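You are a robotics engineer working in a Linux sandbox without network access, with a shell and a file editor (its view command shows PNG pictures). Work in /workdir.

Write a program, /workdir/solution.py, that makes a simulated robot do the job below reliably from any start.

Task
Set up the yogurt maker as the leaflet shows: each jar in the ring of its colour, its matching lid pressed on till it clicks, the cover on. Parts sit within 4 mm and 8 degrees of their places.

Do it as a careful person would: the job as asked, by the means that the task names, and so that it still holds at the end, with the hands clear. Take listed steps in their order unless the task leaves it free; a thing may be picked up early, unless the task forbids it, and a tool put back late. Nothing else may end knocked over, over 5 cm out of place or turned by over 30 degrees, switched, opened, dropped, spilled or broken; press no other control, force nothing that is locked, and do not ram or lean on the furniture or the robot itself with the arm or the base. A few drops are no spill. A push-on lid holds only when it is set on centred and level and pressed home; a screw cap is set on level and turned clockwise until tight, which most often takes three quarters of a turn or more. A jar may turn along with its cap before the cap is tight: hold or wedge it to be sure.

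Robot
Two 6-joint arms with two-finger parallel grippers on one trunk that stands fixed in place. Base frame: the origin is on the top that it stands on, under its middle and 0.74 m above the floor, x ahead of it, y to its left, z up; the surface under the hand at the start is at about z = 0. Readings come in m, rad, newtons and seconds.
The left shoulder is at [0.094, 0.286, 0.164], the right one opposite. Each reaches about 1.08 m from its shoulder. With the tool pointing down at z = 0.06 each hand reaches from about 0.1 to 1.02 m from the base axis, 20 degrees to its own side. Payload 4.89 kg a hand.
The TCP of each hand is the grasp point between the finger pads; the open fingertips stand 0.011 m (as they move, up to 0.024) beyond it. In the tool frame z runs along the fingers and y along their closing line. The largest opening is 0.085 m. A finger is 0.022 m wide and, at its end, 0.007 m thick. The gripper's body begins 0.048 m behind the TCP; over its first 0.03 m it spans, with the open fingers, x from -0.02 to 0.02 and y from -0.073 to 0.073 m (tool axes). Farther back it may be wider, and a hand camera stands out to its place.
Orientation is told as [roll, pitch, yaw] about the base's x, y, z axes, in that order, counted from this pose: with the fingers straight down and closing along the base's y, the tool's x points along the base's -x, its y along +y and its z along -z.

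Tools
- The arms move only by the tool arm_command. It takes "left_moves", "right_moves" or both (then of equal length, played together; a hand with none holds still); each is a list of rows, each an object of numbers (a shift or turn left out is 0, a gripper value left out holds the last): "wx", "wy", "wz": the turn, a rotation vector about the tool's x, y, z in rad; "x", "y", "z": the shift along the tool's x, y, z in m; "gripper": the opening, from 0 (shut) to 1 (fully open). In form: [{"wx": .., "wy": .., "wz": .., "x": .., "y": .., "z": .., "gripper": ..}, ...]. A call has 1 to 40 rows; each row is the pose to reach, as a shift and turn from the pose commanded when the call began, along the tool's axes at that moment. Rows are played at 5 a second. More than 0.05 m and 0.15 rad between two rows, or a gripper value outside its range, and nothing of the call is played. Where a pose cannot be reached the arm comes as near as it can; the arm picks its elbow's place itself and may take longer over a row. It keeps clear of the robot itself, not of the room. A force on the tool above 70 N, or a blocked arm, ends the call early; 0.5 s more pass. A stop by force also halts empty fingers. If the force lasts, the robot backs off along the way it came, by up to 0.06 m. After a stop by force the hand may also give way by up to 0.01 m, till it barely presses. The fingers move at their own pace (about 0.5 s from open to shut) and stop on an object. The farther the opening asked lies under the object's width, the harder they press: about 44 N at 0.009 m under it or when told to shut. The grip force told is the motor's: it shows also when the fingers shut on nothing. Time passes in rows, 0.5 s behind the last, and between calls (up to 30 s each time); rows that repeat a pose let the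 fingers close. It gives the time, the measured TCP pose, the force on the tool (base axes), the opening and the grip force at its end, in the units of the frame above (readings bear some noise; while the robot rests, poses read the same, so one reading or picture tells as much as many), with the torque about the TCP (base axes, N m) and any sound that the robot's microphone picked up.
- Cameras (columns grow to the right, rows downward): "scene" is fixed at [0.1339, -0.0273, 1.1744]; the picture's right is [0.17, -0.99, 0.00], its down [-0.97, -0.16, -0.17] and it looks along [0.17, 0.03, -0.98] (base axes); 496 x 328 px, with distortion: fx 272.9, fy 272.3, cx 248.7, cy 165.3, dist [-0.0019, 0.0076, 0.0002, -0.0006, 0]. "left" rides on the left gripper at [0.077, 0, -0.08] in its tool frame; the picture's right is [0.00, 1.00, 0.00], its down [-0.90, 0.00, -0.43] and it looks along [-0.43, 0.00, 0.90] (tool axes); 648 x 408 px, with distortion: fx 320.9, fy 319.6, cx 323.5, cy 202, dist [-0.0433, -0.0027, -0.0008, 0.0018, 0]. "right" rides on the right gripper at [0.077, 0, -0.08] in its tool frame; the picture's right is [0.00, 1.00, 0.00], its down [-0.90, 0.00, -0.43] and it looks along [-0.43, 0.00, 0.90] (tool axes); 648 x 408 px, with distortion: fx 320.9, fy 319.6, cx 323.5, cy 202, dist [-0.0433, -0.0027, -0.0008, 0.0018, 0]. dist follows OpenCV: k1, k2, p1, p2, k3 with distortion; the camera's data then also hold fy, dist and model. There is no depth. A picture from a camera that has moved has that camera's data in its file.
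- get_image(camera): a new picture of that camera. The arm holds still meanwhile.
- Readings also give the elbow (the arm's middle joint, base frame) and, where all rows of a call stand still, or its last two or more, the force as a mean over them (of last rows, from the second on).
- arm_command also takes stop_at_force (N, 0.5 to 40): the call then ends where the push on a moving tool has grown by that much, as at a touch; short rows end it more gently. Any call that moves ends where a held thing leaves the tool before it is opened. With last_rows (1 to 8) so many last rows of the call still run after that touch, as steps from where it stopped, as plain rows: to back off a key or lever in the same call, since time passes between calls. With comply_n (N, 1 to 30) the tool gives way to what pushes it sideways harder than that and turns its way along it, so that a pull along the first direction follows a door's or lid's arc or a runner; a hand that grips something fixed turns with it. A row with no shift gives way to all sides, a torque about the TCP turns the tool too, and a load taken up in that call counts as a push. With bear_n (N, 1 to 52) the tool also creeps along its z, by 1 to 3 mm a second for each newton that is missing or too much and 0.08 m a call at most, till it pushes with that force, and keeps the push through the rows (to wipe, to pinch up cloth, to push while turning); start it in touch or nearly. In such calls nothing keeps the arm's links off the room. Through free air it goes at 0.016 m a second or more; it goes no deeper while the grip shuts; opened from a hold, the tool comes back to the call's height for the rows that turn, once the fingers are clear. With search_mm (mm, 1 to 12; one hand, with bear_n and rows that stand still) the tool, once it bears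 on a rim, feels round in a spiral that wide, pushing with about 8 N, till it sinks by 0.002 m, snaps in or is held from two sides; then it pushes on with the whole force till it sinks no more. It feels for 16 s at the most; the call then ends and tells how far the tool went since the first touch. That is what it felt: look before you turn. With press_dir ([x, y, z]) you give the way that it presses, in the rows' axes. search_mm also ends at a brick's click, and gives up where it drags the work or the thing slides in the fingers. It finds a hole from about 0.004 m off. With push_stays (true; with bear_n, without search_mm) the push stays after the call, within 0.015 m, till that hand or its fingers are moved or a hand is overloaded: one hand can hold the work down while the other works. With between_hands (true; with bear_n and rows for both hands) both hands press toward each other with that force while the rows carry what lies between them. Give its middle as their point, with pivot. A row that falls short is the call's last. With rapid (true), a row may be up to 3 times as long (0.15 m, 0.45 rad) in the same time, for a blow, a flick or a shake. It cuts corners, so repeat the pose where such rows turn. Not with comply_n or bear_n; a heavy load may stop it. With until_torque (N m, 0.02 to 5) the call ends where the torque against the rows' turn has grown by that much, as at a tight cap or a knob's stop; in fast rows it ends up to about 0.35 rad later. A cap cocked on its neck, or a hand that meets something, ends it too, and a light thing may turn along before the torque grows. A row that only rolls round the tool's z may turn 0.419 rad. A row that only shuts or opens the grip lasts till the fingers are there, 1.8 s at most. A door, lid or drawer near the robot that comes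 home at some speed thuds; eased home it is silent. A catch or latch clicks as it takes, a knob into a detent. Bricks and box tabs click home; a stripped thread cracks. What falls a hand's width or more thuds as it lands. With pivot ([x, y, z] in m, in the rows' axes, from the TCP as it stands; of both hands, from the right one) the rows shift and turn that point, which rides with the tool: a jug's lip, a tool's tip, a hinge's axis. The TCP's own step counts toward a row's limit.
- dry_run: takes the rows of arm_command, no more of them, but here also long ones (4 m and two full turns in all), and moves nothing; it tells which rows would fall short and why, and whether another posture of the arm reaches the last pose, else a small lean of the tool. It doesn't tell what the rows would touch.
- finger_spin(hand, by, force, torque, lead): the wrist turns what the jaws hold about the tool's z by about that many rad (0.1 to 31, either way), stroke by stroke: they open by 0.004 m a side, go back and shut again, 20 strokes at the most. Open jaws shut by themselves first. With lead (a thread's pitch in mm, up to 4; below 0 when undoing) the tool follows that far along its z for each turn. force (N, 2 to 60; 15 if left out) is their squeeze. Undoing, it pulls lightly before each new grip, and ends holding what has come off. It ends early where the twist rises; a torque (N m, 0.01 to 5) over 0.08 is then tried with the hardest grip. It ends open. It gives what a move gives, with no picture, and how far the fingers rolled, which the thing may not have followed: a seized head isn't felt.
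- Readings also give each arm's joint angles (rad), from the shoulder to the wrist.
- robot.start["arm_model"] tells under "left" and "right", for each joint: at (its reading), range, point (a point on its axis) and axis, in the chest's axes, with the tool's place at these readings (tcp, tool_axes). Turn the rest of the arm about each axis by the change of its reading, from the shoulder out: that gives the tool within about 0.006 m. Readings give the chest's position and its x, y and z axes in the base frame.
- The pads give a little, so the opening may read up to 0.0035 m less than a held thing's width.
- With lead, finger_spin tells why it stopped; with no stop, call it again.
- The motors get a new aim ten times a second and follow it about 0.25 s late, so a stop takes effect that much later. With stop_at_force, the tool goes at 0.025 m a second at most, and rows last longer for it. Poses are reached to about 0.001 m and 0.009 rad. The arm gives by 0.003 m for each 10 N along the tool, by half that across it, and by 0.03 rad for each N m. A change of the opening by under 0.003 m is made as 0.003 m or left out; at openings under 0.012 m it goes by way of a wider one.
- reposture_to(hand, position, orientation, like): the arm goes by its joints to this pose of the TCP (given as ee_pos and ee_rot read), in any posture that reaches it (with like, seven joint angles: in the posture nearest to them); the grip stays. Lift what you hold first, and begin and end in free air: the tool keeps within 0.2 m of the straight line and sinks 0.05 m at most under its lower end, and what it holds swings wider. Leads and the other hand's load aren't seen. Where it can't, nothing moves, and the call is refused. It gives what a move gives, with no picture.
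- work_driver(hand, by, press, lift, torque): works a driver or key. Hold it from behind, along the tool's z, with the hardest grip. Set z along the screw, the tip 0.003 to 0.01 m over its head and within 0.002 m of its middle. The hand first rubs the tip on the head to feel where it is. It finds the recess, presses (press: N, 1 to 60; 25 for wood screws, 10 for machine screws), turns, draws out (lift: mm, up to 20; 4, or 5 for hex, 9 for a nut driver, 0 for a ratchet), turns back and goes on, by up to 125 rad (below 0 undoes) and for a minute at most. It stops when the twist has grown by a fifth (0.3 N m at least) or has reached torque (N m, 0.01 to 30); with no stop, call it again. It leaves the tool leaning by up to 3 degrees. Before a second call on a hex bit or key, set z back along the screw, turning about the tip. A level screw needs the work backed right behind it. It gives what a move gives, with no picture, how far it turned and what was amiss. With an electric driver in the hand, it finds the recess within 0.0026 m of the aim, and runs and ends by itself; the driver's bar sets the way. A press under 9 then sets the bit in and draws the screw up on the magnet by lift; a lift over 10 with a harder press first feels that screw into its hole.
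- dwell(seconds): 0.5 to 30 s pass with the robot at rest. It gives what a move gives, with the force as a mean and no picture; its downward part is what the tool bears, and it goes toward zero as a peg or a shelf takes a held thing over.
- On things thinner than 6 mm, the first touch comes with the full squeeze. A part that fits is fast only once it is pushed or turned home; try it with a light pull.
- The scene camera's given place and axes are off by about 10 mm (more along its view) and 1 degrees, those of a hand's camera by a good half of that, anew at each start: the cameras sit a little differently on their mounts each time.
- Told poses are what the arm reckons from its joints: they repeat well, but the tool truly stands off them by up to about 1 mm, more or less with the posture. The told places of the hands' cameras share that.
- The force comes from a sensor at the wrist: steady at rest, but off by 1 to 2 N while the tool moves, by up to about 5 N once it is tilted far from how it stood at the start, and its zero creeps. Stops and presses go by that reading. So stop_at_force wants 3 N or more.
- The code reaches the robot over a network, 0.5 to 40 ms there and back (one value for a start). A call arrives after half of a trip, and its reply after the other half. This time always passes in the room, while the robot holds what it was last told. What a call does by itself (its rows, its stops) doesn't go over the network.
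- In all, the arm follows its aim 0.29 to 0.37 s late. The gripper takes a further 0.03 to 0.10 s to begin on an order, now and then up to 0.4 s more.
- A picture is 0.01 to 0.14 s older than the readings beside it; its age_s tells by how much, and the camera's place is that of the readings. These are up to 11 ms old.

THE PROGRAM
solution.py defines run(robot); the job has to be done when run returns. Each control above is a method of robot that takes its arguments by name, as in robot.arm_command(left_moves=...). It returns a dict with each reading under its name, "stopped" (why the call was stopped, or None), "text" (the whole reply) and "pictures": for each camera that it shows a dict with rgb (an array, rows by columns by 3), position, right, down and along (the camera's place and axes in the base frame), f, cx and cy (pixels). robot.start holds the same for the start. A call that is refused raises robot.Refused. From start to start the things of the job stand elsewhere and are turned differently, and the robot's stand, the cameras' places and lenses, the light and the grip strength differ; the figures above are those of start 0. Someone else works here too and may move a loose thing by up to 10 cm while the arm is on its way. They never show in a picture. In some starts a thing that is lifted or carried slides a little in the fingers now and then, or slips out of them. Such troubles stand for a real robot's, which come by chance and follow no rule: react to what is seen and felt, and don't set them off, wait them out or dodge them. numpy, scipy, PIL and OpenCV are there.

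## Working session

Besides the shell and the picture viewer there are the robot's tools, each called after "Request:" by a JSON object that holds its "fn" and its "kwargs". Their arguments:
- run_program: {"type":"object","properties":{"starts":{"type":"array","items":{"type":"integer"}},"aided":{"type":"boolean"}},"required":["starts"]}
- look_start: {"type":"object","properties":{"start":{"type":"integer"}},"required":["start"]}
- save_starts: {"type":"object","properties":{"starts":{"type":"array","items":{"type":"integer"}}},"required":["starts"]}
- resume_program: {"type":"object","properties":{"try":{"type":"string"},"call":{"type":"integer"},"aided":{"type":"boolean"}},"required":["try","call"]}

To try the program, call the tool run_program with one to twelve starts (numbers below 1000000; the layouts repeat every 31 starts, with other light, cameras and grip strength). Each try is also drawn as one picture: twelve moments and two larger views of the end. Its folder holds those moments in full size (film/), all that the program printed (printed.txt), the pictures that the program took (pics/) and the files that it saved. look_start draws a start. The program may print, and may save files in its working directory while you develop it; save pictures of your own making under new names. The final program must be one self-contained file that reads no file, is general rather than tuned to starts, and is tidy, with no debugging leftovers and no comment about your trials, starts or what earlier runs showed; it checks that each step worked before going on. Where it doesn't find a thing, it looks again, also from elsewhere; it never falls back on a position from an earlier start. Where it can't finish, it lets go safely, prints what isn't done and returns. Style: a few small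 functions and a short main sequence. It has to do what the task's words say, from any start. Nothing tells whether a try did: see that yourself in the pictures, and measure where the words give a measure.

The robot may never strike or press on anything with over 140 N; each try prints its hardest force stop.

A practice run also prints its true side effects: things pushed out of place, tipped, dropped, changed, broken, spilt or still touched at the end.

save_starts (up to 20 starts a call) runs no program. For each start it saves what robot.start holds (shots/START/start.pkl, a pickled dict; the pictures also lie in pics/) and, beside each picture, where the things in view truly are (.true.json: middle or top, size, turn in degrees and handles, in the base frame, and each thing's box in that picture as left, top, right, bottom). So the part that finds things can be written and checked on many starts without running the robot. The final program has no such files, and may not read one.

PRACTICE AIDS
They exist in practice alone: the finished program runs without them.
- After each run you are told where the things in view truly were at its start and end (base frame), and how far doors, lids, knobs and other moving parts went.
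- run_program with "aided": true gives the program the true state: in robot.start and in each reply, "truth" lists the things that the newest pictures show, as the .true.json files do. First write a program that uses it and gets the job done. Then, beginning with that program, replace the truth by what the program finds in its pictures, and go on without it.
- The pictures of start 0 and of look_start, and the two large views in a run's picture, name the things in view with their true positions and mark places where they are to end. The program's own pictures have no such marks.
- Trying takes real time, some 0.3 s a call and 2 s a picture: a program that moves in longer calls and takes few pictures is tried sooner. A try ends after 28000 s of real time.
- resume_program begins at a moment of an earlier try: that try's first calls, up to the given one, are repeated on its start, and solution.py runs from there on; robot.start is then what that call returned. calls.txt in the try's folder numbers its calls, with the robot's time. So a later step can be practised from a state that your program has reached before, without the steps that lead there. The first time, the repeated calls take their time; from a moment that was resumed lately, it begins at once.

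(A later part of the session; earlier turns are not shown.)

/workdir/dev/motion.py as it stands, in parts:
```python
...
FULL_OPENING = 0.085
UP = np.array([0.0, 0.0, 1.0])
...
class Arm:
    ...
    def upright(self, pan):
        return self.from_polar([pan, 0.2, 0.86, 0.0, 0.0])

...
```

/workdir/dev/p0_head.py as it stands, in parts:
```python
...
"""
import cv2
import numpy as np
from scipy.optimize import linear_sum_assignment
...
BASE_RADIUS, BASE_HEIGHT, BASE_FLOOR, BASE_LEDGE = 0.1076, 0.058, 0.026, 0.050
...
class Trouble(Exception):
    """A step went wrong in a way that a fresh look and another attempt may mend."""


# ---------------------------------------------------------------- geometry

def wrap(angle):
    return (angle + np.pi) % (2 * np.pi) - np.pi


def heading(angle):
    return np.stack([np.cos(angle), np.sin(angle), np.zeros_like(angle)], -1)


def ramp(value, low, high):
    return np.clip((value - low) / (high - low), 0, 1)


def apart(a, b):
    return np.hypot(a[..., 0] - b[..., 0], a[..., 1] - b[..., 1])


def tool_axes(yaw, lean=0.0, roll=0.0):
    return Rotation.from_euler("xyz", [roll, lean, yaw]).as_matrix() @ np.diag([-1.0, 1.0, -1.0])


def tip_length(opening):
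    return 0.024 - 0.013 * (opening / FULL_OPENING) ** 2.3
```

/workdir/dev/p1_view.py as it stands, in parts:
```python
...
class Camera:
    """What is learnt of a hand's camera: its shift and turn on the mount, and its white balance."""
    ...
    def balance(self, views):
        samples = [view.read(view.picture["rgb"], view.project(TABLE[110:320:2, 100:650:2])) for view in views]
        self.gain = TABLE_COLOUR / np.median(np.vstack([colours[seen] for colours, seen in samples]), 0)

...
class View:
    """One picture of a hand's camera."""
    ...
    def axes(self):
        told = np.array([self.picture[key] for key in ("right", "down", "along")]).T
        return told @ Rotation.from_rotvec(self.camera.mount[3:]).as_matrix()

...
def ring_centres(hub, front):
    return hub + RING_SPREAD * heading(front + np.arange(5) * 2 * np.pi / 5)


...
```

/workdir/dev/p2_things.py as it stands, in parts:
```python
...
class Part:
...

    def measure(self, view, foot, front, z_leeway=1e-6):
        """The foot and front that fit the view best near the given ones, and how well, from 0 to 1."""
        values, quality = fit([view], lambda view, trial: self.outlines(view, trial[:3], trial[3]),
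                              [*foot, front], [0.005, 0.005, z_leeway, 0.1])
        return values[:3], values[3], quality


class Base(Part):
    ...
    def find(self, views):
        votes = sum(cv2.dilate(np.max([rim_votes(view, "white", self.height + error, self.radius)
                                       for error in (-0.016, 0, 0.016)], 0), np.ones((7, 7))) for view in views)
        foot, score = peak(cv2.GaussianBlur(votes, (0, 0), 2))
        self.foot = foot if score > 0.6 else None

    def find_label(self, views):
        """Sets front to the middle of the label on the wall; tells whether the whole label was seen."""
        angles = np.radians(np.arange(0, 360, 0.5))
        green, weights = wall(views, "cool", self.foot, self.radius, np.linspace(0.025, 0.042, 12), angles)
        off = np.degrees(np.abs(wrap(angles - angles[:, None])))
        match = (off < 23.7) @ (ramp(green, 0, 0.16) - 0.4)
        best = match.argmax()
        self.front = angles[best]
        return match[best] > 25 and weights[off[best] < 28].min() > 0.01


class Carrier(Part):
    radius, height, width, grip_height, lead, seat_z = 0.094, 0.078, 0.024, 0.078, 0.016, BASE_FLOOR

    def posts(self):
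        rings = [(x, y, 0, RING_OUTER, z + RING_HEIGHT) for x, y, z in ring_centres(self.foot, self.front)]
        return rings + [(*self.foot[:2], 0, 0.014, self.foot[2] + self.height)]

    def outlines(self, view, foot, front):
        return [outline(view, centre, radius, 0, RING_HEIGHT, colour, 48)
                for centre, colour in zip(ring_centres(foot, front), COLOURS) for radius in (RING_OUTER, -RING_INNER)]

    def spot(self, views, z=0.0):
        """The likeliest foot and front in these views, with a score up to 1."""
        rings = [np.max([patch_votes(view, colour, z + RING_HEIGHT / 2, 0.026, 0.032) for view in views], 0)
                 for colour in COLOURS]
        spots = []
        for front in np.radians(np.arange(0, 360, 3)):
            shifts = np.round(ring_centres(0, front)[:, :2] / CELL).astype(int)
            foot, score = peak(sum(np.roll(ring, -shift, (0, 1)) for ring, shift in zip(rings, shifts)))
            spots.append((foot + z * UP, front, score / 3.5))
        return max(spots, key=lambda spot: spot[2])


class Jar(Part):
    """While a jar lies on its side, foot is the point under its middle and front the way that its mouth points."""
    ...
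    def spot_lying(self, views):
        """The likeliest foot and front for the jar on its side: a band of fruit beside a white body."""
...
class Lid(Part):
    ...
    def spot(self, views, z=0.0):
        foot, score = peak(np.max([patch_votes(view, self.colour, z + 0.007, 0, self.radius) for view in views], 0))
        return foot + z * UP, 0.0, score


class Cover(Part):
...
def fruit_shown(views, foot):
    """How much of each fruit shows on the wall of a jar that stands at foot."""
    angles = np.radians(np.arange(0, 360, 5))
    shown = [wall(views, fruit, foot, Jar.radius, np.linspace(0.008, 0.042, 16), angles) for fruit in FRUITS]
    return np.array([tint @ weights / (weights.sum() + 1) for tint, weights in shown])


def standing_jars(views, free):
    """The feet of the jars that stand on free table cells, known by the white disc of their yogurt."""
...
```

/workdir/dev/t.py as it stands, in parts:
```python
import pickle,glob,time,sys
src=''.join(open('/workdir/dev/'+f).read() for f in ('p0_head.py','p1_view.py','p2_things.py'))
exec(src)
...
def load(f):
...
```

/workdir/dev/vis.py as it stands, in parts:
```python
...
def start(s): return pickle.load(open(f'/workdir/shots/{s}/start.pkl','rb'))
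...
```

```bash
cd /workdir/dev; python3 - <<'E'
s=open('p2_things.py').read()
a=s.index("        off = np.degrees"); b=s.index("class Carrier")
s=s[:a]+'''        seen = weights > 0.01
        off = np.degrees(np.abs(wrap(angles - angles[:, None])))
        match = (off < 23.7) @ (seen * ramp(green - np.median(green), 0.04, 0.15) - 0.4)
        best = match.argmax()
        self.front = angles[best]
        return match[best] > 25 and seen[off[best] < 28].all()


'''+s[b:]
open('p2_things.py','w').write(s)
E
cat > p3_arm.py <<'E'


# ---------------------------------------------------------------- the arms

UPPER_ARM, FOREARM, SIDE_STEP, WRIST_LINK, HAND_LENGTH, SHOULDER_Z = 0.425, 0.392, 0.134, 0.1, 0.242, 0.164
CAMERA_IN_HAND, LOOKING_DOWN = np.array([0.077, 0, -0.08]), 0.44
CLEAR_Z = 0.125  # whatever is above this height passes over all the parts


def pose_at(point, yaw, lean=0.0):
    return np.array([*point, wrap(yaw), lean], float)


def raised(pose, z):
    return np.r_[pose[:2], z, pose[3:]]


def clearance(pose, opening, posts, back):
    """The least gap from the hand, as a set of balls, to the posts and to the leaflet that leans away from x = back."""
    tip, half = tip_length(opening), opening / 2
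    finger = [(0.007, half + 0.004, tip - 0.004, 0.005), (-0.007, half + 0.004, tip - 0.004, 0.005),
              (0, half + 0.006, tip - 0.025, 0.012), (0, half + 0.012, -0.03, 0.016), (0, 0.055, -0.066, 0.02)]
    body = [(0, 0, -0.085, 0.037), (0, 0, -0.15, 0.045), (0, 0, -0.23, 0.06), (0.08, 0, -0.092, 0.033)]
    balls = np.array(finger + [(x, -y, z, r) for x, y, z, r in finger] + body)
    centres = pose[:3] + balls[:, :3] @ tool_axes(*pose[3:]).T
    distance = apart(centres, posts[:, None])
    beside = np.maximum(np.maximum(distance - posts[:, 3:4], posts[:, 2:3] - distance), 0)
    gaps = np.hypot(beside, np.maximum(centres[:, 2] - posts[:, 4:5], 0)).min(0)
    return (np.minimum(gaps, 0.8 * (back + 0.7 * centres[:, 2] - centres[:, 0])) - balls[:, 3]).min()


class Arm:
    def __init__(self, robot, name):
        self.robot, self.name, self.camera = robot, name, Camera()
        self.side = 1 if name == "left" else -1
        self.foot = np.array([*robot.start["arm_model"][name]["point"][0][:2], 0.0])
        self.parked, self.heard = False, ""
        self.read(robot.start)

    def read(self, reply):
        roll, lean, yaw = reply[self.name + "_ee_rot"]
        self.point, self.axes = np.array(reply[self.name + "_ee_pos"]), tool_axes(yaw, lean, roll)
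        self.pose, self.opening = pose_at(self.point, yaw, lean), reply[self.name + "_opening"]
        self.heard += str(reply.get("heard", ""))

    def look(self):
        picture = self.robot.get_image(camera=self.name)["pictures"][self.name]
        return View(self.camera, picture, self.point, self.axes, self.opening)

    def to_polar(self, pose):
        """The pose as the arm has it: pan of the shoulder, reach of the wrist, z, twist of the wrist, lean."""
        wrist = pose[:3] - HAND_LENGTH * tool_axes(*pose[3:])[:, 2] - self.foot
        reach = np.sqrt(max(wrist[0] ** 2 + wrist[1] ** 2 - SIDE_STEP ** 2, 1e-6))
        pan = np.arctan2(wrist[1], wrist[0]) + self.side * np.arctan2(SIDE_STEP, reach)
        return np.array([pan, reach, pose[2], wrap(pose[3] - pan), pose[4]])

    def from_polar(self, pan, reach, z, twist, lean):
        wrist = self.foot + reach * heading(pan) + SIDE_STEP * heading(pan - self.side * np.pi / 2)
        return raised(pose_at(wrist + HAND_LENGTH * tool_axes(pan + twist, lean)[:, 2], pan + twist, lean), z)

    def ease(self, pose):
        """How far the pose is, roughly in m, from the limits of the arm; below 0 it is beyond them."""
        pan, reach, z, twist, _ = self.to_polar(pose)
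        tool = tool_axes(*pose[3:])[:, 2]
        link = np.array([-tool[2], tool @ heading(pan)])
        out, up = [reach, z - HAND_LENGTH * tool[2] - SHOULDER_Z] - WRIST_LINK * link / np.linalg.norm(link)
        span = np.hypot(out, up)
        bend = np.arccos(np.clip((UPPER_ARM ** 2 + span ** 2 - FOREARM ** 2) / (2 * UPPER_ARM * span), -1, 1))
        elbow_y = self.foot[1] + UPPER_ARM * np.sin(np.arctan2(out, up) - bend) * np.sin(pan)
        return min(0.4 * (reach - 0.17), UPPER_ARM + FOREARM - 0.005 - span, 0.68 - abs(elbow_y),
                   0.1 * (2.9 - abs(twist)))

    def path(self, goals, step, turn):
        """Poses through the goals, straight where the arm's own foot allows, that never overwind the wrist."""
        poses = [self.pose]
        for goal in goals:
            a, b = self.to_polar(poses[-1]), self.to_polar(goal)
            fine = []
            for t in np.linspace(0, 1, 121):
                x, y, _ = (1 - t) * a[1] * heading(a[0]) + t * b[1] * heading(b[0])
                reach = max(np.hypot(x, y), min(a[1], b[1], 0.3))
                fine.append(self.from_polar(np.arctan2(y, x), reach, *(a + t * (b - a))[2:]))
            change = np.diff(fine, axis=0)
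            effort = np.maximum(np.linalg.norm(change[:, :3], axis=1) / step, np.linalg.norm(wrap(change[:, 3:]), axis=1) / turn)
            marks = np.linspace(0, effort.sum(), int(effort.sum()) + 2)[1:-1]
            poses += [fine[i] for i in np.searchsorted(np.cumsum(effort), marks)] + [goal]
        return poses[1:]

    def rows(self, poses, **gripper):
        rows = [np.r_[(pose[:3] - self.point) @ self.axes,
                      Rotation.from_matrix(self.axes.T @ tool_axes(*pose[3:])).as_rotvec()] for pose in poses]
        return {self.name + "_moves": [dict(zip(("x", "y", "z", "wx", "wy", "wz"), row.tolist()), **gripper) for row in rows]}

    def play(self, poses, opening=None, **options):
        """Goes through the poses, less than half a turn in each call; tells whether nothing stopped the arm."""
        gripper = {} if opening is None else {"gripper": float(np.clip(opening / FULL_OPENING, 0, 1))}
        while poses:
            turned = np.cumsum(np.abs(wrap(np.diff([self.pose[3]] + [pose[3] for pose in poses[:40]]))))
            count = max(1, np.sum(turned < 2.6))
            reply = self.robot.arm_command(**self.rows(poses[:count], **gripper), **options)
            self.read(reply)
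            if reply["stopped"] or any("out of reach" in key for key in reply):
                return False
            poses = poses[count:]
        return True

    def move(self, *goals, opening=None, step=0.035, **options):
        return self.play(self.path(goals, step, 0.11) + [goals[-1]], opening, **options)

    def travel(self, goal):
        """Goes quickly, with an empty hand, over the parts to the goal."""
        low = CLEAR_Z + 0.035
        goals = [raised(self.pose, low)] * int(self.pose[2] < low - 0.01) + [raised(goal, max(goal[2], low)), goal]
        return self.play(self.path(goals, 0.08, 0.28), rapid=True)

    def settle(self, goal):
        for _ in range(2):
            if np.linalg.norm(self.point - goal[:3]) > 0.0005:
                self.move(goal)

    def feel_down(self, z, force=6):
        """Sinks slowly towards this height; tells whether it touched something on the way."""
        return not self.move(raised(self.pose, z), step=0.003, stop_at_force=force)

    def press(self, force, rows=3, **options):
        self.play([self.pose] * rows, bear_n=force, press_dir=(-UP @ self.axes).tolist(), **options)

    def grip(self, opening):
        self.play([self.pose] * 2, opening)

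    def holds(self, width):
        return width - 0.005 < self.opening < width + 0.003

    def can_reach(self, goal):
        return not any("fall short" in key for key in self.robot.dry_run(**self.rows(self.path([goal], 0.015, 0.1)[:40])))

    def park(self):
        """Stands the arm up and turns it away, so that the other has the whole table."""
        if not self.parked:
            self.travel(self.from_polar(0, 0.2, 0.62, 0, 0))
            self.parked = self.travel(self.from_polar(-self.side * 1.85, 0.2, 0.62, 0, 0))

    def wake(self):
        if self.parked:
            self.parked = False
            self.travel(self.from_polar(0, 0.2, 0.62, 0, 0))
            self.travel(self.from_polar(-self.side * 0.2, 0.33, 0.38, 0, 0))
E
cat > p4_job.py <<'E'


# ---------------------------------------------------------------- the table, and where things are on it

SURVEY = [(0.37, 0.40, 0.44, 0, 0.42), (0.30, 0.10, 0.46, 0, 0.44), (0.28, -0.24, 0.34, 0, 0.44)]  # for the left arm
SECOND_SURVEY = [(0.17, 0.12, 0.30, -0.8, 0.5), (0.45, -0.05, 0.36, 0, 0.3), (0.33, 0.58, 0.34, 0.6, 0.5)]
CAMERA_POLE = (0, 0, 0, 0.05, 0.13)
YAWS, LEANS = np.arange(16) * np.pi / 8, (0, 0.15, 0.3, 0.45, -0.15, -0.3)


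class Bench:
    """The two arms, of which one works at a time, and what they know of the parts."""

    def __init__(self, robot):
        self.arms = [Arm(robot, "right"), Arm(robot, "left")]
        self.arm = self.arms[0]
        self.base, self.carrier, self.cover = Base(), Carrier(), Cover()
        self.jars, self.lids = [Jar(colour) for colour in COLOURS], [Lid(colour) for colour in COLOURS]
        self.parts = [self.carrier, *self.jars, *self.lids, self.cover]
        self.back = 0.0

    def use(self, arm):
        for other in self.arms:
            if other is not arm:
                other.park()
        arm.wake()
        self.arm = arm
        return arm

    def posts(self, *but):
        things = [part for part in [self.base, *self.parts] if part.foot is not None and part not in but]
        feet = [(*arm.foot[:2], 0, 0.08, 0.22) for arm in self.arms]
        return np.array([post for thing in things for post in thing.posts()] + feet + [CAMERA_POLE])

    def strain(self, arm, pose, opening, posts, back=0.0):
        """The cost of a pose: it grows as room and reach get scarce, and is infinite where they are lacking."""
        ease = min(arm.ease(pose), arm.ease(raised(pose, max(pose[2], CLEAR_Z + 0.06))))
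        room = clearance(pose, opening, posts, max(back, self.back)) if ease > 0 else 0
        if room < 0.001:
            return np.inf
        return 40 * max(0, 0.012 - room) + 20 * max(0, 0.035 - ease) + 0.02 * abs(arm.to_polar(pose)[3])

    def views_from(self, arm, poses):
        self.use(arm)
        return [arm.look() for pose in poses if arm.ease(pose) > 0 and arm.travel(pose)]

    def tour(self, arm, poses):
        return self.views_from(arm, [np.multiply(pose, [1, arm.side, 1, arm.side, 1]) for pose in poses])

    def views_round_base(self, arm, turn=0.0):
        """Pictures of the base from four sides, each a little off its middle."""
        poses, posts = [], self.posts()
        pan = arm.to_polar(pose_at(self.base.foot, 0))[0]
        for k, yaw in enumerate(pan + turn + np.array([-2.3, -0.77, 0.77, 2.3])):
            aside = 0.05 * (-1) ** k * heading(yaw + np.pi / 2) + 0.18 * UP
            choices = [pose_at(self.base.foot - off * heading(yaw) + aside, yaw) for off in (0.11, 0.08, 0.05)]
            poses += [pose for pose in choices if self.strain(arm, pose, FULL_OPENING, posts) < 0.5][:1]
        return self.views_from(arm, poses)

    def view_over(self, point, height):
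        """A picture straight down on the point, the camera at this height."""
        poses = [pose_at(point * [1, 1, 0] + height * UP - tool_axes(yaw, LOOKING_DOWN) @ CAMERA_IN_HAND, yaw, LOOKING_DOWN)
                 for yaw in YAWS]
        posts = self.posts()
        choices = [(self.strain(arm, pose, FULL_OPENING, posts) + 0.3 * (arm is not self.arm), arm, pose)
                   for arm in self.arms for pose in poses]
        for cost, arm, pose in sorted(choices, key=lambda choice: choice[0])[:6]:
            views = self.views_from(arm, [pose]) if cost < np.inf else []
            if views:
                return views
        return []

    def calibrate(self, arm):
        views = self.tour(arm, SURVEY)
        arm.camera.balance(views)
        for turn in (0.0, 0.5, -0.5):
            self.base.find(views)
            if self.base.foot is not None:
                self.back = max(self.back, self.base.foot[0] + BASE_RADIUS + 0.05)
                close = self.views_round_base(arm, turn)
                self.base.foot, quality = arm.camera.calibrate(views + close, self.base)
                if quality > 0.75 and len(close) > 2:
                    return views + close
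            views = self.tour(arm, SECOND_SURVEY + SURVEY)
        raise Trouble("the base was not found")

    def survey(self):
        views = [view for arm in self.arms for view in self.calibrate(arm)]
        for arm, turn in zip(self.arms[::-1] * 2, (0.75, 0.75, -0.5, -0.5)):
            if self.base.find_label(views):
                break
            views += self.views_round_base(arm, turn)
        if not self.base.find_label(views):
            raise Trouble("the base's label was not found")
        self.locate(views)
        for arm in self.arms[::-1]:
            if any(part.foot is None for part in self.parts):
                views += self.tour(arm, SECOND_SURVEY)
                self.locate(views)
        self.back = max([self.back] + [part.foot[0] + part.radius for part in self.parts if part.foot is not None])

    def locate(self, views):
        """Notes where the parts that these views show are now; the others keep their places."""
        if not views:
            return
        for part in [self.carrier, *self.lids, self.cover]:
            if not part.placed:
                foot, front, score = part.spot(views)
                if score > 0.72:
                    part.foot, part.front = foot, front
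        jars = [jar for jar in self.jars if not jar.placed]
        feet = standing_jars(views, apart(TABLE, self.base.foot) > BASE_RADIUS + 0.02) if jars else []
        if feet:
            shown = [fruit_shown(views, foot) for foot in feet]
            match = np.array([[fruits[COLOURS.index(jar.colour)] + 0.25 * (jar.foot is not None and apart(jar.foot, foot) < 0.012)
                               for foot, fruits in zip(feet, shown)] for jar in jars])
            for j, f in zip(*linear_sum_assignment(-match)):
                if match[j, f] > max(0.15, 0.6 * shown[f].max()):
                    jars[j].foot, jars[j].lying = feet[f], False

    def search(self, part, near):
        """Looks for a part that is not where it was: from above its last place, from the side, then everywhere."""
        places = [] if near is None else [near, near + [0.1, 0, 0]]
        looks = [lambda place=place: self.view_over(place, 0.36) for place in places]
        looks += [lambda arm=arm, poses=poses: self.tour(arm, poses)
                  for poses in (SURVEY, SECOND_SURVEY) for arm in sorted(self.arms, key=lambda arm: arm is not self.arm)]
        part.foot = None
        for look in looks:
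            views = look()
            self.locate(views)
            if part.foot is None and isinstance(part, Jar) and views:
                foot, front, score = part.spot_lying(views)
                if score > 0.55 and all(apart(foot, post) > post[3] for post in self.posts()):
                    part.foot, part.front, part.lying = foot, front, True
            if part.foot is not None:
                return
        raise Trouble("it was not found")

    def seat_of(self, part):
        """Where the part's foot belongs, by the latest sight of the base and the carrier."""
        if part.colour:
            place = ring_centres(self.carrier.foot, self.carrier.front)[COLOURS.index(part.colour)]
        else:
            place = self.base.foot
        return np.r_[place[:2], part.seat_z]

    def sight_base(self, view):
        """Measures the base, and the carrier in it, anew from where the hand is now."""
        foot, _, quality = self.base.measure(view, self.base.foot, 0.0)
        if quality < 0.3:
            return False
        self.base.foot = foot
        if self.carrier.placed:
            hub, front, quality = self.carrier.measure(view, foot + BASE_FLOOR * UP, self.carrier.front)
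            if quality > 0.12 and apart(hub, foot) < 0.003:
                self.carrier.foot, self.carrier.front = hub, front
        return True


# ---------------------------------------------------------------- handling the parts

def grip_point(part, foot, lean):
    return foot + (part.grip_height + 0.011 * abs(np.sin(lean))) * UP


def seat_poses(bench, part, yaw, lean):
    """The poses in which a part that is taken with this yaw and lean can be set into its seat."""
    if isinstance(part, Carrier):
        yaws = [yaw + bench.base.front - part.front]
    elif part.colour:
        x, y, _ = bench.seat_of(part) - bench.base.foot
        yaws = np.arctan2(y, x) + np.array([0, 0.3, -0.3, np.pi, np.pi + 0.3, np.pi - 0.3])
    else:
        yaws = YAWS
    return [pose_at(grip_point(part, bench.seat_of(part), lean), yaw, lean) for yaw in yaws]


def seat_posts(bench, part):
    return bench.posts(part, *[jar for jar in bench.jars if jar.colour == part.colour])


def plan_grasp(bench, part):
    """The arm, pose and opening with which the part is taken and seated most easily."""
    posts, in_seat = bench.posts(part), seat_posts(bench, part)
    choices = []
    for arm, lean, yaw, margin in product(bench.arms, LEANS, YAWS, (0.016, 0.008)):
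        pose = pose_at(grip_point(part, part.foot, lean), yaw, lean)
        cost = bench.strain(arm, pose, part.width + margin, posts, part.foot[0] + part.radius)
        cost += 2 * abs(lean) + 0.2 * (lean < 0) + 0.3 * (arm is not bench.arm) + 0.3 * (margin < 0.01)
        choices.append((cost + part.grudge(arm, pose), arm, pose, part.width + margin))
    best = (np.inf,)
    for cost, arm, pose, opening in sorted(choices, key=lambda choice: choice[0]):
        if cost >= best[0]:
            break
        cost += min(bench.strain(arm, seat, part.width + 0.012, in_seat) for seat in seat_poses(bench, part, *pose[3:]))
        best = min(best, (cost, arm, pose, opening), key=lambda choice: choice[0])
    if best[0] == np.inf:
        raise Trouble("no hand can get at it")
    return best[1:]


def go_above(bench, part, arm, pose, z):
    """Brings the open hand over a grasp, and makes sure that the arm can go down to it."""
    if not (bench.use(arm).travel(raised(pose, z)) and arm.can_reach(pose)):
        part.failed_grasps.append((arm, pose))
        raise Trouble("the arm cannot reach it that way")


def take(bench, part, pose, opening, width):
    """Lowers the hand round the part, grips it and lifts it clear of everything."""
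    arm = bench.arm
    arm.move(raised(pose, arm.point[2]), opening=opening)
    if not arm.move(pose, step=0.005, stop_at_force=8):
        part.failed_grasps.append((arm, pose))
        raise Trouble("the hand was stopped on its way down")
    arm.settle(pose)
    arm.grip(0)
    if not arm.holds(width):
        raise Trouble("the fingers missed it")
    bench.taken_at = arm.pose
    carry(arm, width, raised(pose, CLEAR_Z + pose[2] - part.foot[2] + 0.01 * part.lying))


def carry(arm, width, *goals):
    arrived = arm.move(*goals, step=0.03)
    if not arm.holds(width):
        raise Trouble("it slipped out of the fingers")
    if not arrived:
        raise Trouble("the arm could not carry it there")


def let_go(arm):
    """Opens the fingers just enough, rises over the parts and opens them fully."""
    arm.grip(arm.opening + 0.012)
    arm.move(raised(arm.pose, max(arm.point[2] + 0.04, CLEAR_Z + 0.05)))
    arm.grip(FULL_OPENING)


def pick_up(bench, part):
    """Takes the part after a close look; returns its foot in the tool's axes and its front against the hand's yaw."""
    for _ in range(3):
        arm, pose, opening = plan_grasp(bench, part)
        planned = part.foot
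        go_above(bench, part, arm, pose, part.foot[2] + part.height + 0.05)
        view = arm.look()
        if part.foot[2] < 0.005:
            bench.locate([view])
        part.foot, part.front, quality = part.measure(view, part.foot, part.front)
        if quality < 0.45:
            raise Trouble("it is not where it was")
        pose[:2] = part.foot[:2]
        if apart(part.foot, planned) < 0.01 and bench.strain(arm, pose, opening, bench.posts(part), pose[0] + part.radius) < np.inf:
            take(bench, part, pose, opening, part.width)
            return (part.foot - pose[:3]) @ tool_axes(*pose[3:]), part.front - pose[3]
    raise Trouble("it does not stay in one place")


def measure_held(arm, part, view, offset, turn):
    """The held part's offset and turn as the view shows them, for it may have slid in the fingers."""
    slides = [arm.axes @ (offset + [x, 0, z]) for x, z in ((0, 0), (0, 0.005), (0, 0.011), (0.006, 0), (-0.006, 0))]
    foot, front, quality = max((part.measure(view, arm.point + slide, arm.pose[3] + turn, 0.005) for slide in slides),
                               key=lambda found: found[2])
    seen = (foot - arm.point) @ arm.axes
    if quality < 0.45 or abs(seen[1]) > 0.004 or not -0.004 < seen[2] - offset[2] < 0.025:
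        return offset, turn
    return seen, front - arm.pose[3]


def insert(bench, part, offset, turn):
    """Carries the held part over its seat, aims by a picture of both and lowers it in, feeling for the way."""
    arm, posts = bench.arm, seat_posts(bench, part)
    choices = seat_poses(bench, part, part.front - turn, arm.pose[4])
    pose = min(choices, key=lambda pose: bench.strain(arm, pose, part.width + 0.012, posts))
    high = CLEAR_Z + pose[2] - part.seat_z
    for _ in range(3):
        carry(arm, part.width, raised(arm.pose, high), raised(pose, high) + np.r_[0.025 * heading(pose[3]), 0, 0] * bool(part.colour))
        view = arm.look()
        if not bench.sight_base(view):
            raise BaseMoved
        offset, turn = measure_held(arm, part, view, offset, turn)
        yaw = bench.base.front - turn if isinstance(part, Carrier) else pose[3]
        pose = pose_at(bench.seat_of(part) - tool_axes(yaw, pose[4]) @ offset, yaw, pose[4])
        above = raised(pose, pose[2] + part.lead + 0.012)
        carry(arm, part.width, raised(pose, high), above)
        arm.settle(above)
        arm.feel_down(pose[2] - 0.006)
        if arm.holds(part.width) and arm.point[2] > pose[2] + 0.004:
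            arm.press(10, search_mm=4)
        if not arm.holds(part.width):
            raise Trouble("it slipped out of the fingers")
        if arm.point[2] < pose[2] + 0.0045:
            return
    raise Trouble("it does not go in")


def snap_on(bench, lid):
    """Presses the lid, which sits on its jar, till it clicks: first in the grip, then with the fingertips."""
    arm = bench.arm
    if "snap" not in arm.heard:
        arm.press(28, rows=8)
    let_go(arm)
    for force in (38, 52):
        if "snap" not in arm.heard:
            above = pose_at(lid.foot + (lid.height + tip_length(0) + 0.008) * UP, arm.pose[3])
            arm.grip(0)
            arm.move(raised(above, arm.point[2]), above)
            arm.feel_down(above[2] - 0.015)
            arm.press(force, rows=12)
            arm.move(raised(arm.pose, CLEAR_Z + 0.05))
            arm.grip(FULL_OPENING)


def check_seated(bench, part):
    view = bench.arm.look()
    bench.sight_base(view)
    seat = bench.seat_of(part)
    foot, front, quality = part.measure(view, seat, bench.base.front, 1e-6 if part.colour else 0.005)
    if quality < 0.4:
        raise Trouble("it is not seen in its seat")
    part.foot, part.front = foot, front
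    if apart(foot, seat) > 0.003 or abs(foot[2] - seat[2]) > 0.003:
        raise Trouble("it does not sit right")
    if isinstance(part, Lid) and "snap" not in bench.arm.heard:
        raise Trouble("it has not clicked")
    part.placed = True


def true_carrier(bench):
    """Turns the carrier on its peg till the red ring faces the label."""
    for _ in range(4):
        views = bench.view_over(bench.base.foot, 0.28)
        if views and bench.sight_base(views[0]):
            error = wrap(bench.base.front - bench.carrier.front)
            if abs(error) < 0.035:
                return
            arm, pose, opening = plan_grasp(bench, bench.carrier)
            go_above(bench, bench.carrier, arm, pose, CLEAR_Z + 0.035)
            arm.grip(opening)
            if arm.move(pose, step=0.005, stop_at_force=8):
                arm.grip(0)
                arm.move(pose + [0, 0, 0, error, 0])
                bench.carrier.front += error
            let_go(arm)
    raise Trouble("the carrier does not face the label")


def free_places(bench, part):
    """Spots on the table with room round them, the nearest first."""
    spots, posts = TABLE[130:280:15, 120:630:15].reshape(-1, 3), bench.posts(part)
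    room = (apart(spots, posts[:, None]) - posts[:, 3:4]).min(0)
    order = np.argsort(apart(spots, part.foot) - 3 * np.minimum(room, 0.1))
    return [spots[i] for i in order if room[i] > 0.05 and spots[i][0] < bench.back - 0.05][:25]


def tipping_poses(foot, front):
    """Grasps on a lying jar from its mouth's side, each with the lean that brings the jar upright."""
    point = foot + 0.011 * heading(front) + 0.029 * UP
    return [(pose_at(point, front, lean), lean - np.pi / 2) for lean in (0.96, 0.83)] + [(pose_at(point, front + np.pi, -0.61), 0.96)]


def stand_up(bench, jar):
    """Sets a lying jar upright; where there is no room for that, first lays it down where there is."""
    for view in bench.view_over(jar.foot, 0.25):
        foot, front, score = jar.spot_lying([view])
        if score < 0.5 or apart(foot, jar.foot) > 0.05:
            raise Trouble("it has rolled away")
        jar.foot, jar.front, _ = jar.measure(view, foot, front)
    posts, places = bench.posts(jar), free_places(bench, jar)

    def cheapest(choices):
        return min(choices, key=lambda choice: choice[0], default=(np.inf,) * 5)

    def strain(arm, pose, width=jar.width):
        return bench.strain(arm, pose, width + 0.016, posts) + jar.grudge(arm, pose)

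    cost, arm, grasp, lean, width = cheapest((strain(arm, pose), arm, pose, lean, jar.width) for arm in bench.arms
                                             for pose, lean in tipping_poses(jar.foot, jar.front))
    if cost < 0.8:
        release = [pose_at(place + 0.044 * UP, yaw, lean) for place in places for yaw in YAWS]
        cost, release = cheapest((strain(arm, pose) + apart(pose, grasp), pose) for pose in release)[:2]
    if cost >= 0.8 + 0.5:
        grasps = [(pose_at(jar.foot + 0.029 * UP, jar.front + k * np.pi / 2, lean), (jar.width, jar.height)[k % 2])
                  for k in range(4) for lean in (0, 0.3, -0.3)]
        cost, arm, grasp, width = cheapest((strain(arm, pose, width) + abs(pose[4]) + width, arm, pose, width)
                                           for arm in bench.arms for pose, width in grasps)[:4]
        if cost < np.inf:
            cost, release = cheapest(
                (strain(arm, pose, width) + min(strain(arm, tip) for tip, _ in tipping_poses(place, front)), pose)
                for place in places for front in YAWS[::2]
                for pose in [pose_at(place + 0.029 * UP, grasp[3] + front - jar.front, grasp[4])])[:2]
    if cost == np.inf:
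        raise Trouble("no hand can get at it")
    go_above(bench, jar, arm, grasp, 0.11)
    take(bench, jar, grasp, width + 0.016, width)
    carry(arm, width, raised(release, arm.point[2] + 0.01), raised(release, release[2] + 0.025))
    arm.feel_down(release[2] - 0.012, force=4)
    let_go(arm)
    bench.search(jar, release[:3])


def recover(bench, part):
    """Puts back what the hand still holds, and lifts the open hand over the parts."""
    arm = bench.arm
    if bench.taken_at is not None and arm.opening > part.width - 0.005:
        home = bench.taken_at
        high = max(arm.point[2], CLEAR_Z + home[2])
        arm.move(raised(arm.pose, high), raised(home, high), raised(home, home[2] + 0.025))
        arm.feel_down(home[2] - 0.004)
    bench.taken_at = None
    if arm.opening < FULL_OPENING - 0.003:
        let_go(arm)
E
echo
```

```text
(no output)
```

```bash
cd /workdir/dev; python3 - <<'E'
s=open('p0_head.py').read()
s=s.replace("import cv2\n","from itertools import product\n\nimport cv2\n")
s=s.replace('''another attempt may mend."""
''','''another attempt may mend."""


class BaseMoved(Trouble):
    pass
''')
open('p0_head.py','w').write(s)

s=open('p2_things.py').read()
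s=s.replace('''    def measure(self, view''','''    def grudge(self, arm, pose):
        """The extra cost of a grasp that is like one that has failed."""
        return sum(0.4 + 1.5 * (abs(wrap(pose[3] - failed[3])) < 0.6)
                   for failed_arm, failed in self.failed_grasps if failed_arm is arm and apart(pose, failed) < 0.02)

    def measure(self, view''')
open('p2_things.py','w').write(s)

s=open('p3_arm.py').read()
a=s.index("    def path(self"); b=s.index("    def rows(")
s=s[:a]+'''    def between(self, start, goal, t):
        """A pose on the way, which is straight where the arm's own foot allows and never overwinds the wrist."""
        a, b = self.to_polar(start), self.to_polar(goal)
        x, y, _ = (1 - t) * a[1] * heading(a[0]) + t * b[1] * heading(b[0])
        return self.from_polar(np.arctan2(y, x), max(np.hypot(x, y), min(a[1], b[1], 0.3)), *(a + t * (b - a))[2:])

    def path(self, goals, step, turn):
        """Poses through the goals, no more than this step and turn apart."""
        poses, shares = [self.pose], np.linspace(0, 1, 25)
        for goal in goals:
            start = poses[-1]
            change = np.diff([self.between(start, goal, t) for t in shares], axis=0)
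            effort = np.r_[0, np.cumsum(np.maximum(np.linalg.norm(change[:, :3], axis=1) / step,
                                                   np.linalg.norm(wrap(change[:, 3:]), axis=1) / turn))]
            marks = np.linspace(0, effort[-1], int(effort[-1]) + 2)[1:-1]
            poses += [self.between(start, goal, t) for t in np.interp(marks, effort, shares)] + [goal]
        return poses[1:]

'''+s[b:]
a=s.index("    def travel(self"); b=s.index("    def settle(")
s=s[:a]+'''    def travel(self, goal, opening=FULL_OPENING):
        """Goes quickly, with an empty hand, over the parts to the goal."""
        low = CLEAR_Z + 0.035
        if self.point[2] < low - 0.01:
            self.move(raised(self.pose, low))
        goals = [goal] if goal[2] >= low else [raised(goal, low)] * 2
        arrived = self.play(self.path(goals, 0.08, 0.28) + goals[-1:], opening, rapid=True)
        return arrived and (goal[2] >= low or self.move(goal))

'''+s[b:]
s=s.replace('''self.parked, self.heard = False, ""''','''self.parked, self.heard, self.load = False, "", None''')
open('p3_arm.py','w').write(s)

s=open('p4_job.py').read()
s=s.replace('''def go_above(bench, part, arm, pose, z):''','''def go_above(bench, part, arm, pose, opening, z):''').replace("travel(raised(pose, z)) and","travel(raised(pose, z), opening) and")
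s=s.replace("go_above(bench, part, arm, pose, part.foot[2]","go_above(bench, part, arm, pose, opening, part.foot[2]")
s=s.replace('''            go_above(bench, bench.carrier, arm, pose, CLEAR_Z + 0.035)
            arm.grip(opening)
''','''            go_above(bench, bench.carrier, arm, pose, opening, CLEAR_Z + 0.035)
''').replace("go_above(bench, jar, arm, grasp, 0.11)","go_above(bench, jar, arm, grasp, width + 0.016, 0.11)")
s=s.replace('''def take(bench, part, pose, opening, width):''','''def take(arm, part, pose, width):''').replace('''    arm = bench.arm
    arm.move(raised(pose, arm.point[2]), opening=opening)
''','''    arm.move(raised(pose, arm.point[2]))
''').replace("take(bench, part, pose, opening, part.width)","take(arm, part, pose, part.width)").replace("take(bench, jar, grasp, width + 0.016, width)","take(arm, jar, grasp, width)")
s=s.replace("    bench.taken_at = arm.pose\n","    arm.load = pose, width\n")
s=s.replace("carry(arm, width, ","carry(arm, ").replace("carry(arm, part.width, ","carry(arm, ")
s=s.replace('''def carry(arm, *goals):
    arrived = arm.move(*goals, step=0.03)
    if not arm.holds(width):
''','''def carry(arm, *goals):
    arrived = arm.move(*goals, step=0.03)
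    if not arrived:
        arm.grip(0)
    if not arm.holds(arm.load[1]):
''')
s=s.replace('''    arm.grip(arm.opening + 0.012)
''','''    arm.load = None
    arm.grip(arm.opening + 0.012)
''')
s=s.replace('''    high = CLEAR_Z + pose[2] - part.seat_z
''','''    high = CLEAR_Z + pose[2] - part.seat_z
    arm.heard = ""
''')
s=s.replace('''raise BaseMoved
''','''raise BaseMoved("the base is not where it was")
''')
s=s.replace('''        if arm.point[2] < pose[2] + 0.0045:
            return
''','''        if arm.point[2] < pose[2] + 0.0045:
            part.foot, part.front = bench.seat_of(part), yaw + turn
            return
''')
a=s.index("def true_carrier"); b=s.index("def free_places")
s=s[:a]+'''def true_carrier(bench):
    """Turns the carrier on its peg till the red ring faces the label."""
    carrier = bench.carrier
    for _ in range(4):
        error = wrap(bench.base.front - carrier.front)
        if abs(error) < 0.035:
            return
        arm, pose, opening = plan_grasp(bench, carrier)
        go_above(bench, carrier, arm, pose, opening, CLEAR_Z + 0.035)
        if arm.move(pose, step=0.005, stop_at_force=8):
            arm.grip(0)
            arm.move(pose + [0, 0, 0, error, 0])
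            carrier.front += error
        let_go(arm)
        bench.sight_base(arm.look())
    raise Trouble("the carrier does not face the label")


'''+s[b:]
s=s.replace('''    def locate(self, views):''','''    def find_base_again(self):
        views = self.calibrate(self.arm)
        if not self.base.find_label(views):
            raise Trouble("the base's label was not found")
        if self.carrier.placed:
            self.carrier.foot, self.carrier.front, _ = self.carrier.spot(views, BASE_FLOOR)
        for part in self.parts:
            if part.placed:
                part.foot = self.seat_of(part)

    def locate(self, views):''').replace("quality > 0.75 and","quality > 0.6 and")
a=s.index("def recover")
s=s[:a]+'''def put_back(arm):
    """Sets what the hand still holds down where it was taken, and lifts the open hand over the parts."""
    if arm.load is not None and arm.holds(arm.load[1]):
        home = arm.load[0]
        high = max(arm.point[2], CLEAR_Z + home[2])
        arm.move(raised(arm.pose, high), raised(home, high), raised(home, home[2] + 0.025))
        arm.feel_down(home[2] - 0.004)
    if arm.opening < FULL_OPENING - 0.003:
        let_go(arm)


# ---------------------------------------------------------------- the job

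def install(bench, part, lost):
    if lost or part.foot is None:
        bench.search(part, part.foot)
    for _ in range(3):
        if part.lying:
            stand_up(bench, part)
    if part.lying:
        raise Trouble("it does not stay upright")
    insert(bench, part, *pick_up(bench, part))
    if isinstance(part, Lid):
        snap_on(bench, part)
    else:
        let_go(bench.arm)
    check_seated(bench, part)


def install_all(bench, parts):
    """Installs the parts, those on the working arm's side first; one that makes trouble goes to the back of the line."""
    line = sorted(parts, key=lambda part: 0 if part.foot is None else -bench.arm.side * part.foot[1])
    failures = dict.fromkeys(parts, 0)
    while line:
        part = line.pop(0)
        in_base = part.foot is not None and part.foot[2] > 0.005
        try:
            install(bench, part, lost=failures[part] > 0 and not in_base)
        except Trouble as trouble:
            print(f"{part.name}: {trouble}")
            failures[part] += 1
            put_back(bench.arm)
            if failures[part] == 7:
                raise
            if isinstance(trouble, BaseMoved):
                bench.find_base_again()
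            line.insert(0 if failures[part] < 3 else len(line), part)


def run(robot):
    bench = Bench(robot)
    try:
        bench.survey()
        for parts in ([bench.carrier], bench.jars):
            install_all(bench, parts)
            true_carrier(bench)
        install_all(bench, bench.lids)
        install_all(bench, [bench.cover])
        print("The yogurt maker is set up.")
    except (Trouble, robot.Refused) as trouble:
        left = [part.name for part in bench.parts if not part.placed]
        print(f"Stopped: {trouble}. Not in place: {', '.join(left) or 'nothing'}.")
        put_back(bench.arm)
    bench.arm.park()
'''
open('p4_job.py','w').write(s)
E
cat > p9_debug.py <<'E'


# ======== development only
import pickle, builtins, time as _t, traceback
np.set_printoptions(suppress=True, linewidth=220)
_f = open('log.txt', 'w'); _V = []; _T = {}
def _p(*a): builtins.print(*a, file=_f, flush=True)
def print(*a): builtins.print(*a); _p('!!!!', *a)
_read = Arm.read
def _r(self, reply):
    _read(self, reply)
    ex = {k: (v[:70] if isinstance(v, str) else v) for k, v in reply.items() if k not in self.robot.start and 'joints allow' not in k and k not in ('truth', 'stops so far') and 'mean force' not in k}
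    if reply.get('stopped'): ex['stopped'] = reply['stopped'][:60]
    _p(f"{reply['time']:.1f} {self.name[0]} {'<'.join(x.name for x in traceback.extract_stack()[-3:-7:-1] if x.name not in ('w','move','play'))}", np.round(self.pose, 4), 'F', reply[self.name + '_force'], 'op', self.opening, ex or '')
Arm.read = _r
_look = Arm.look
def _l(self):
    v = _look(self)
    tag = '<'.join(x.name for x in traceback.extract_stack()[-2:-7:-1] if x.name not in ('w', '<listcomp>', '<lambda>'))
    _V.append(dict(tag=tag, arm=self.name, pic=v.picture, point=self.point, axes=self.axes, opening=self.opening, cam=self.camera.__dict__, truth=[]))
    _p('  PIC', len(_V) - 1, tag)
    return v
Arm.look = _l
def _fmt(r):
    if isinstance(r, (tuple, list)): return '(' + ' '.join(_fmt(x) for x in r) + ')'
    if isinstance(r, (np.ndarray, float, np.floating)): return str(np.round(r, 4))
    return getattr(r, 'name', None) or (str(r) if isinstance(r, (bool, int, str, np.bool_, type(None))) else '.')
def _wrap(owner, name, quiet=False):
    f = getattr(owner, name) if not isinstance(owner, dict) else owner[name]
    def w(*a, **k):
        r = f(*a, **k)
        if not (quiet and any(x.name == 'measure_held' for x in traceback.extract_stack()[-4:])):
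            _p('  ', name, _fmt([x for x in a if not isinstance(x, (View, Bench, list))]), '->', _fmt(r))
        return r
    owner.__setitem__(name, w) if isinstance(owner, dict) else setattr(owner, name, w)
for n in ('plan_grasp', 'measure_held'): _wrap(globals(), n)
_wrap(Part, 'measure', True); _wrap(Camera, 'calibrate'); _wrap(Base, 'find_label'); _wrap(Jar, 'spot_lying'); _wrap(Arm, 'can_reach')
_loc = Bench.locate
def _lo(self, views):
    _loc(self, views); _p('   located', ' '.join(f"{p.name}={None if p.foot is None else np.round(p.foot[:2] * 1000).astype(int)}" for p in self.parts if not p.placed), 'label', round(np.degrees(self.base.front), 1))
Bench.locate = _lo
_run = run
def run(robot):
    try: _run(robot)
    finally: pickle.dump(dict(log=_V), open('log.pkl', 'wb'))
E
cat > build.sh <<'E'
#!/bin/bash
cd /workdir/dev
cat p0_head.py p1_view.py p2_things.py p3_arm.py p4_job.py > ../solution.py
[ "$1" = dev ] && cat p9_debug.py >> ../solution.py
cd /tmp && python3 -c "
import ast;ast.parse(open('/workdir/solution.py').read())" && wc -l /workdir/solution.py
E
chmod +x build.sh; ./build.sh dev
python3 - <<'E'
import json,glob,numpy as np
for s in range(31):
    T={}
    for f in glob.glob(f'/workdir/shots/{s}/**/*.true.json',recursive=True):
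        d=json.load(open(f)); d=d if isinstance(d,list) else d.get('things',d)
        T.update({t['name']:t for t in d})
    l=T['leaflet']; b=T['yogurt maker base']
    if s==0: print(l)
    far=max((t['centre'][0]+t['size'][0]/2,t['centre'][1]) for n,t in T.items() if n!='leaflet')
    print(s,l['centre'][:2],l['yaw'],'gap base %.3f far %.3f y %.2f'%(l['centre'][0]-b['centre'][0]-0.108,l['centre'][0]-far[0],far[1]-l['centre'][1]),end=' | ' if s%2==0 else '\n')
E
```

```text
1110 /workdir/solution.py
{'name': 'leaflet', 'centre': [0.712, -0.026, 0.133], 'size': [0.42, 0.193, 0.265], 'yaw': -91.0, 'tilt': 0, 'foot_top_z': [0.0, 0.265], 'box': [-13, 88, 138, 280]}
0 [0.712, -0.026] -91.0 gap base 0.276 far 0.123 y -0.25 | 1 [0.709, -0.022] -92.0 gap base 0.276 far 0.091 y 0.39
2 [0.72, -0.012] -91.0 gap base 0.202 far 0.149 y -0.26 | 3 [0.662, 0.021] -90.0 gap base 0.278 far 0.126 y -0.04
4 [0.707, 0.065] -92.0 gap base 0.263 far 0.052 y -0.40 | 5 [0.71, -0.037] -91.0 gap base 0.276 far 0.121 y -0.21
6 [0.712, -0.046] -91.0 gap base 0.249 far 0.130 y -0.27 | 7 [0.714, -0.06] -89.0 gap base 0.211 far 0.162 y 0.39
8 [0.717, 0.199] -91.0 gap base 0.270 far 0.133 y -0.24 | 9 [0.661, 0.037] -89.0 gap base 0.245 far 0.123 y -0.29
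10 [0.708, -0.117] -90.0 gap base 0.285 far 0.130 y -0.23 | 11 [0.699, -0.043] -94.0 gap base 0.178 far 0.044 y -0.36
12 [0.718, 0.083] -89.0 gap base 0.289 far 0.122 y 0.23 | 13 [0.708, 0.003] -89.0 gap base 0.173 far 0.151 y -0.43
14 [0.721, -0.065] -89.0 gap base 0.287 far 0.143 y 0.33 | 15 [0.717, -0.121] -92.0 gap base 0.283 far 0.131 y -0.22
16 [0.612, 0.075] -93.0 gap base 0.146 far 0.123 y -0.28 | 17 [0.699, 0.059] -90.0 gap base 0.261 far 0.099 y -0.40
18 [0.718, -0.065] -91.0 gap base 0.316 far 0.110 y 0.37 | 19 [0.668, -0.044] -90.0 gap base 0.284 far 0.118 y -0.29Traceback (most recent call last):
  File "<stdin>", line 7, in <module>
KeyError: 'yogurt maker base'
```

```bash
cd /workdir/dev; python3 - <<'E'
s=open('p4_job.py').read()
s=s.replace('''        self.back = max([self.back] + [part.foot[0] + part.radius for part in self.parts if part.foot is not None])
''','')
s=s.replace("self.back = max(self.back, self.base.foot[0] + BASE_RADIUS + 0.05)","self.back = self.base.foot[0] + BASE_RADIUS + 0.045")
open('p4_job.py','w').write(s)
E
./build.sh dev; wc -l p?_*.py
```

```text
1109 /workdir/solution.py
   55 p0_head.py
  209 p1_view.py
  172 p2_things.py
  152 p3_arm.py
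  476 p4_job.py
   45 p9_debug.py
 1109 total
```

Request:
{"fn": "run_program", "kwargs": {"starts": [0,11]}}

```text
start 0: the program ran to its end; ended at 311 s after 213 calls; force stops 0; side effects: none; picture: runs/009_start0/film.png
truly, at the start (base frame, m): yogurt maker base middle [0.328, 0.01, 0.029], turned -91.0 degrees; jar carrier middle [0.481, 0.264, 0.039], turned 89.0 degrees; strawberry yogurt jar middle [0.331, 0.215, 0.033], turned -102.0 degrees; blueberry yogurt jar middle [0.338, 0.438, 0.033], turned 142.0 degrees; lemon yogurt jar middle [0.201, 0.362, 0.033], turned -81.0 degrees; kiwi yogurt jar middle [0.094, 0.175, 0.033], turned -178.0 degrees; peach yogurt jar middle [0.147, 0.046, 0.033], turned -122.0 degrees; dome cover middle [0.486, -0.279, 0.043], turned -87.0 degrees; red jar lid middle [0.274, -0.151, 0.007], turned -154.0 degrees; purple jar lid middle [0.17, -0.274, 0.007], turned 87.0 degrees; yellow jar lid middle [0.229, -0.37, 0.007], turned 50.0 degrees; green jar lid middle [0.284, -0.261, 0.007], turned -4.0 degrees; orange jar lid middle [0.147, -0.055, 0.007], turned -113.0 degrees; leaflet middle [0.712, -0.026, 0.133], turned -91.0 degrees
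truly, at the end (base frame, m): yogurt maker base middle [0.328, 0.01, 0.029], turned -91.0 degrees; jar carrier middle [0.322, 0.01, 0.065], turned -91.0 degrees; strawberry yogurt jar middle [0.265, 0.011, 0.059], turned -165.0 degrees; blueberry yogurt jar middle [0.307, -0.049, 0.059], turned 9.0 degrees; lemon yogurt jar middle [0.201, 0.362, 0.033], turned -81.0 degrees; kiwi yogurt jar middle [0.379, 0.047, 0.059], turned 151.0 degrees; peach yogurt jar middle [0.31, 0.069, 0.059], turned -83.0 degrees; dome cover middle [0.486, -0.279, 0.043], turned -87.0 degrees; red jar lid middle [0.274, -0.151, 0.007], turned -154.0 degrees; purple jar lid middle [0.17, -0.274, 0.007], turned 87.0 degrees; yellow jar lid middle [0.229, -0.37, 0.007], turned 50.0 degrees; green jar lid middle [0.284, -0.261, 0.007], turned -4.0 degrees; orange jar lid middle [0.147, -0.055, 0.007], turned -113.0 degrees
yellow jar: it is not where it was
yellow jar: it is not where it was
yellow jar: it is not where it was
yellow jar: it is not where it was
yellow jar: it is not where it was
yellow jar: it is not where it was
yellow jar: it is not where it was
Stopped: it is not where it was. Not in place: yellow jar, red lid, purple lid, yellow lid, green lid, orange lid, cover.

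start 11: the program ran to its end; ended at 498 s after 344 calls; force stops 0; side effects: none; picture: runs/009_start11/film.png
truly, at the start (base frame, m): yogurt maker base middle [0.413, -0.091, 0.029], turned 160.0 degrees; jar carrier middle [0.472, 0.306, 0.039], turned 97.0 degrees; strawberry yogurt jar middle [0.149, -0.036, 0.033], turned 2.0 degrees; blueberry yogurt jar middle [0.306, 0.289, 0.033], turned 63.0 degrees; lemon yogurt jar middle [0.445, 0.125, 0.033], turned 82.0 degrees; kiwi yogurt jar middle [0.323, 0.095, 0.033], turned -91.0 degrees; peach yogurt jar middle [0.204, 0.105, 0.033], turned -120.0 degrees; dome cover middle [0.552, -0.403, 0.043], turned -89.0 degrees; red jar lid middle [0.074, -0.132, 0.007], turned 58.0 degrees; purple jar lid middle [0.188, -0.39, 0.007], turned -39.0 degrees; yellow jar lid middle [0.219, -0.218, 0.007], turned -48.0 degrees; green jar lid middle [0.327, -0.306, 0.007], turned -77.0 degrees; orange jar lid middle [0.189, -0.121, 0.007], turned -9.0 degrees; leaflet middle [0.699, -0.043, 0.133], turned -94.0 degrees
truly, at the end (base frame, m): yogurt maker base middle [0.413, -0.091, 0.029], turned 160.0 degrees; jar carrier middle [0.415, -0.086, 0.065], turned 161.0 degrees; strawberry yogurt jar middle [0.434, -0.032, 0.059], turned 5.0 degrees; blueberry yogurt jar middle [0.362, -0.053, 0.059], turned 25.0 degrees; lemon yogurt jar middle [0.361, -0.128, 0.059], turned 139.0 degrees; kiwi yogurt jar middle [0.431, -0.151, 0.059], turned -163.0 degrees; peach yogurt jar middle [0.476, -0.092, 0.059], turned -77.0 degrees; dome cover middle [0.414, -0.091, 0.093], turned -44.0 degrees; red jar lid middle [0.434, -0.032, 0.089], turned 62.0 degrees; purple jar lid middle [0.362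, -0.053, 0.089], turned 60.0 degrees; yellow jar lid middle [0.361, -0.128, 0.089], turned 53.0 degrees; green jar lid middle [0.431, -0.151, 0.089], turned -84.0 degrees; orange jar lid middle [0.476, -0.092, 0.089], turned 58.0 degrees
green jar: it slipped out of the fingers
green jar: it is not seen in its seat
The yogurt maker is set up.
```

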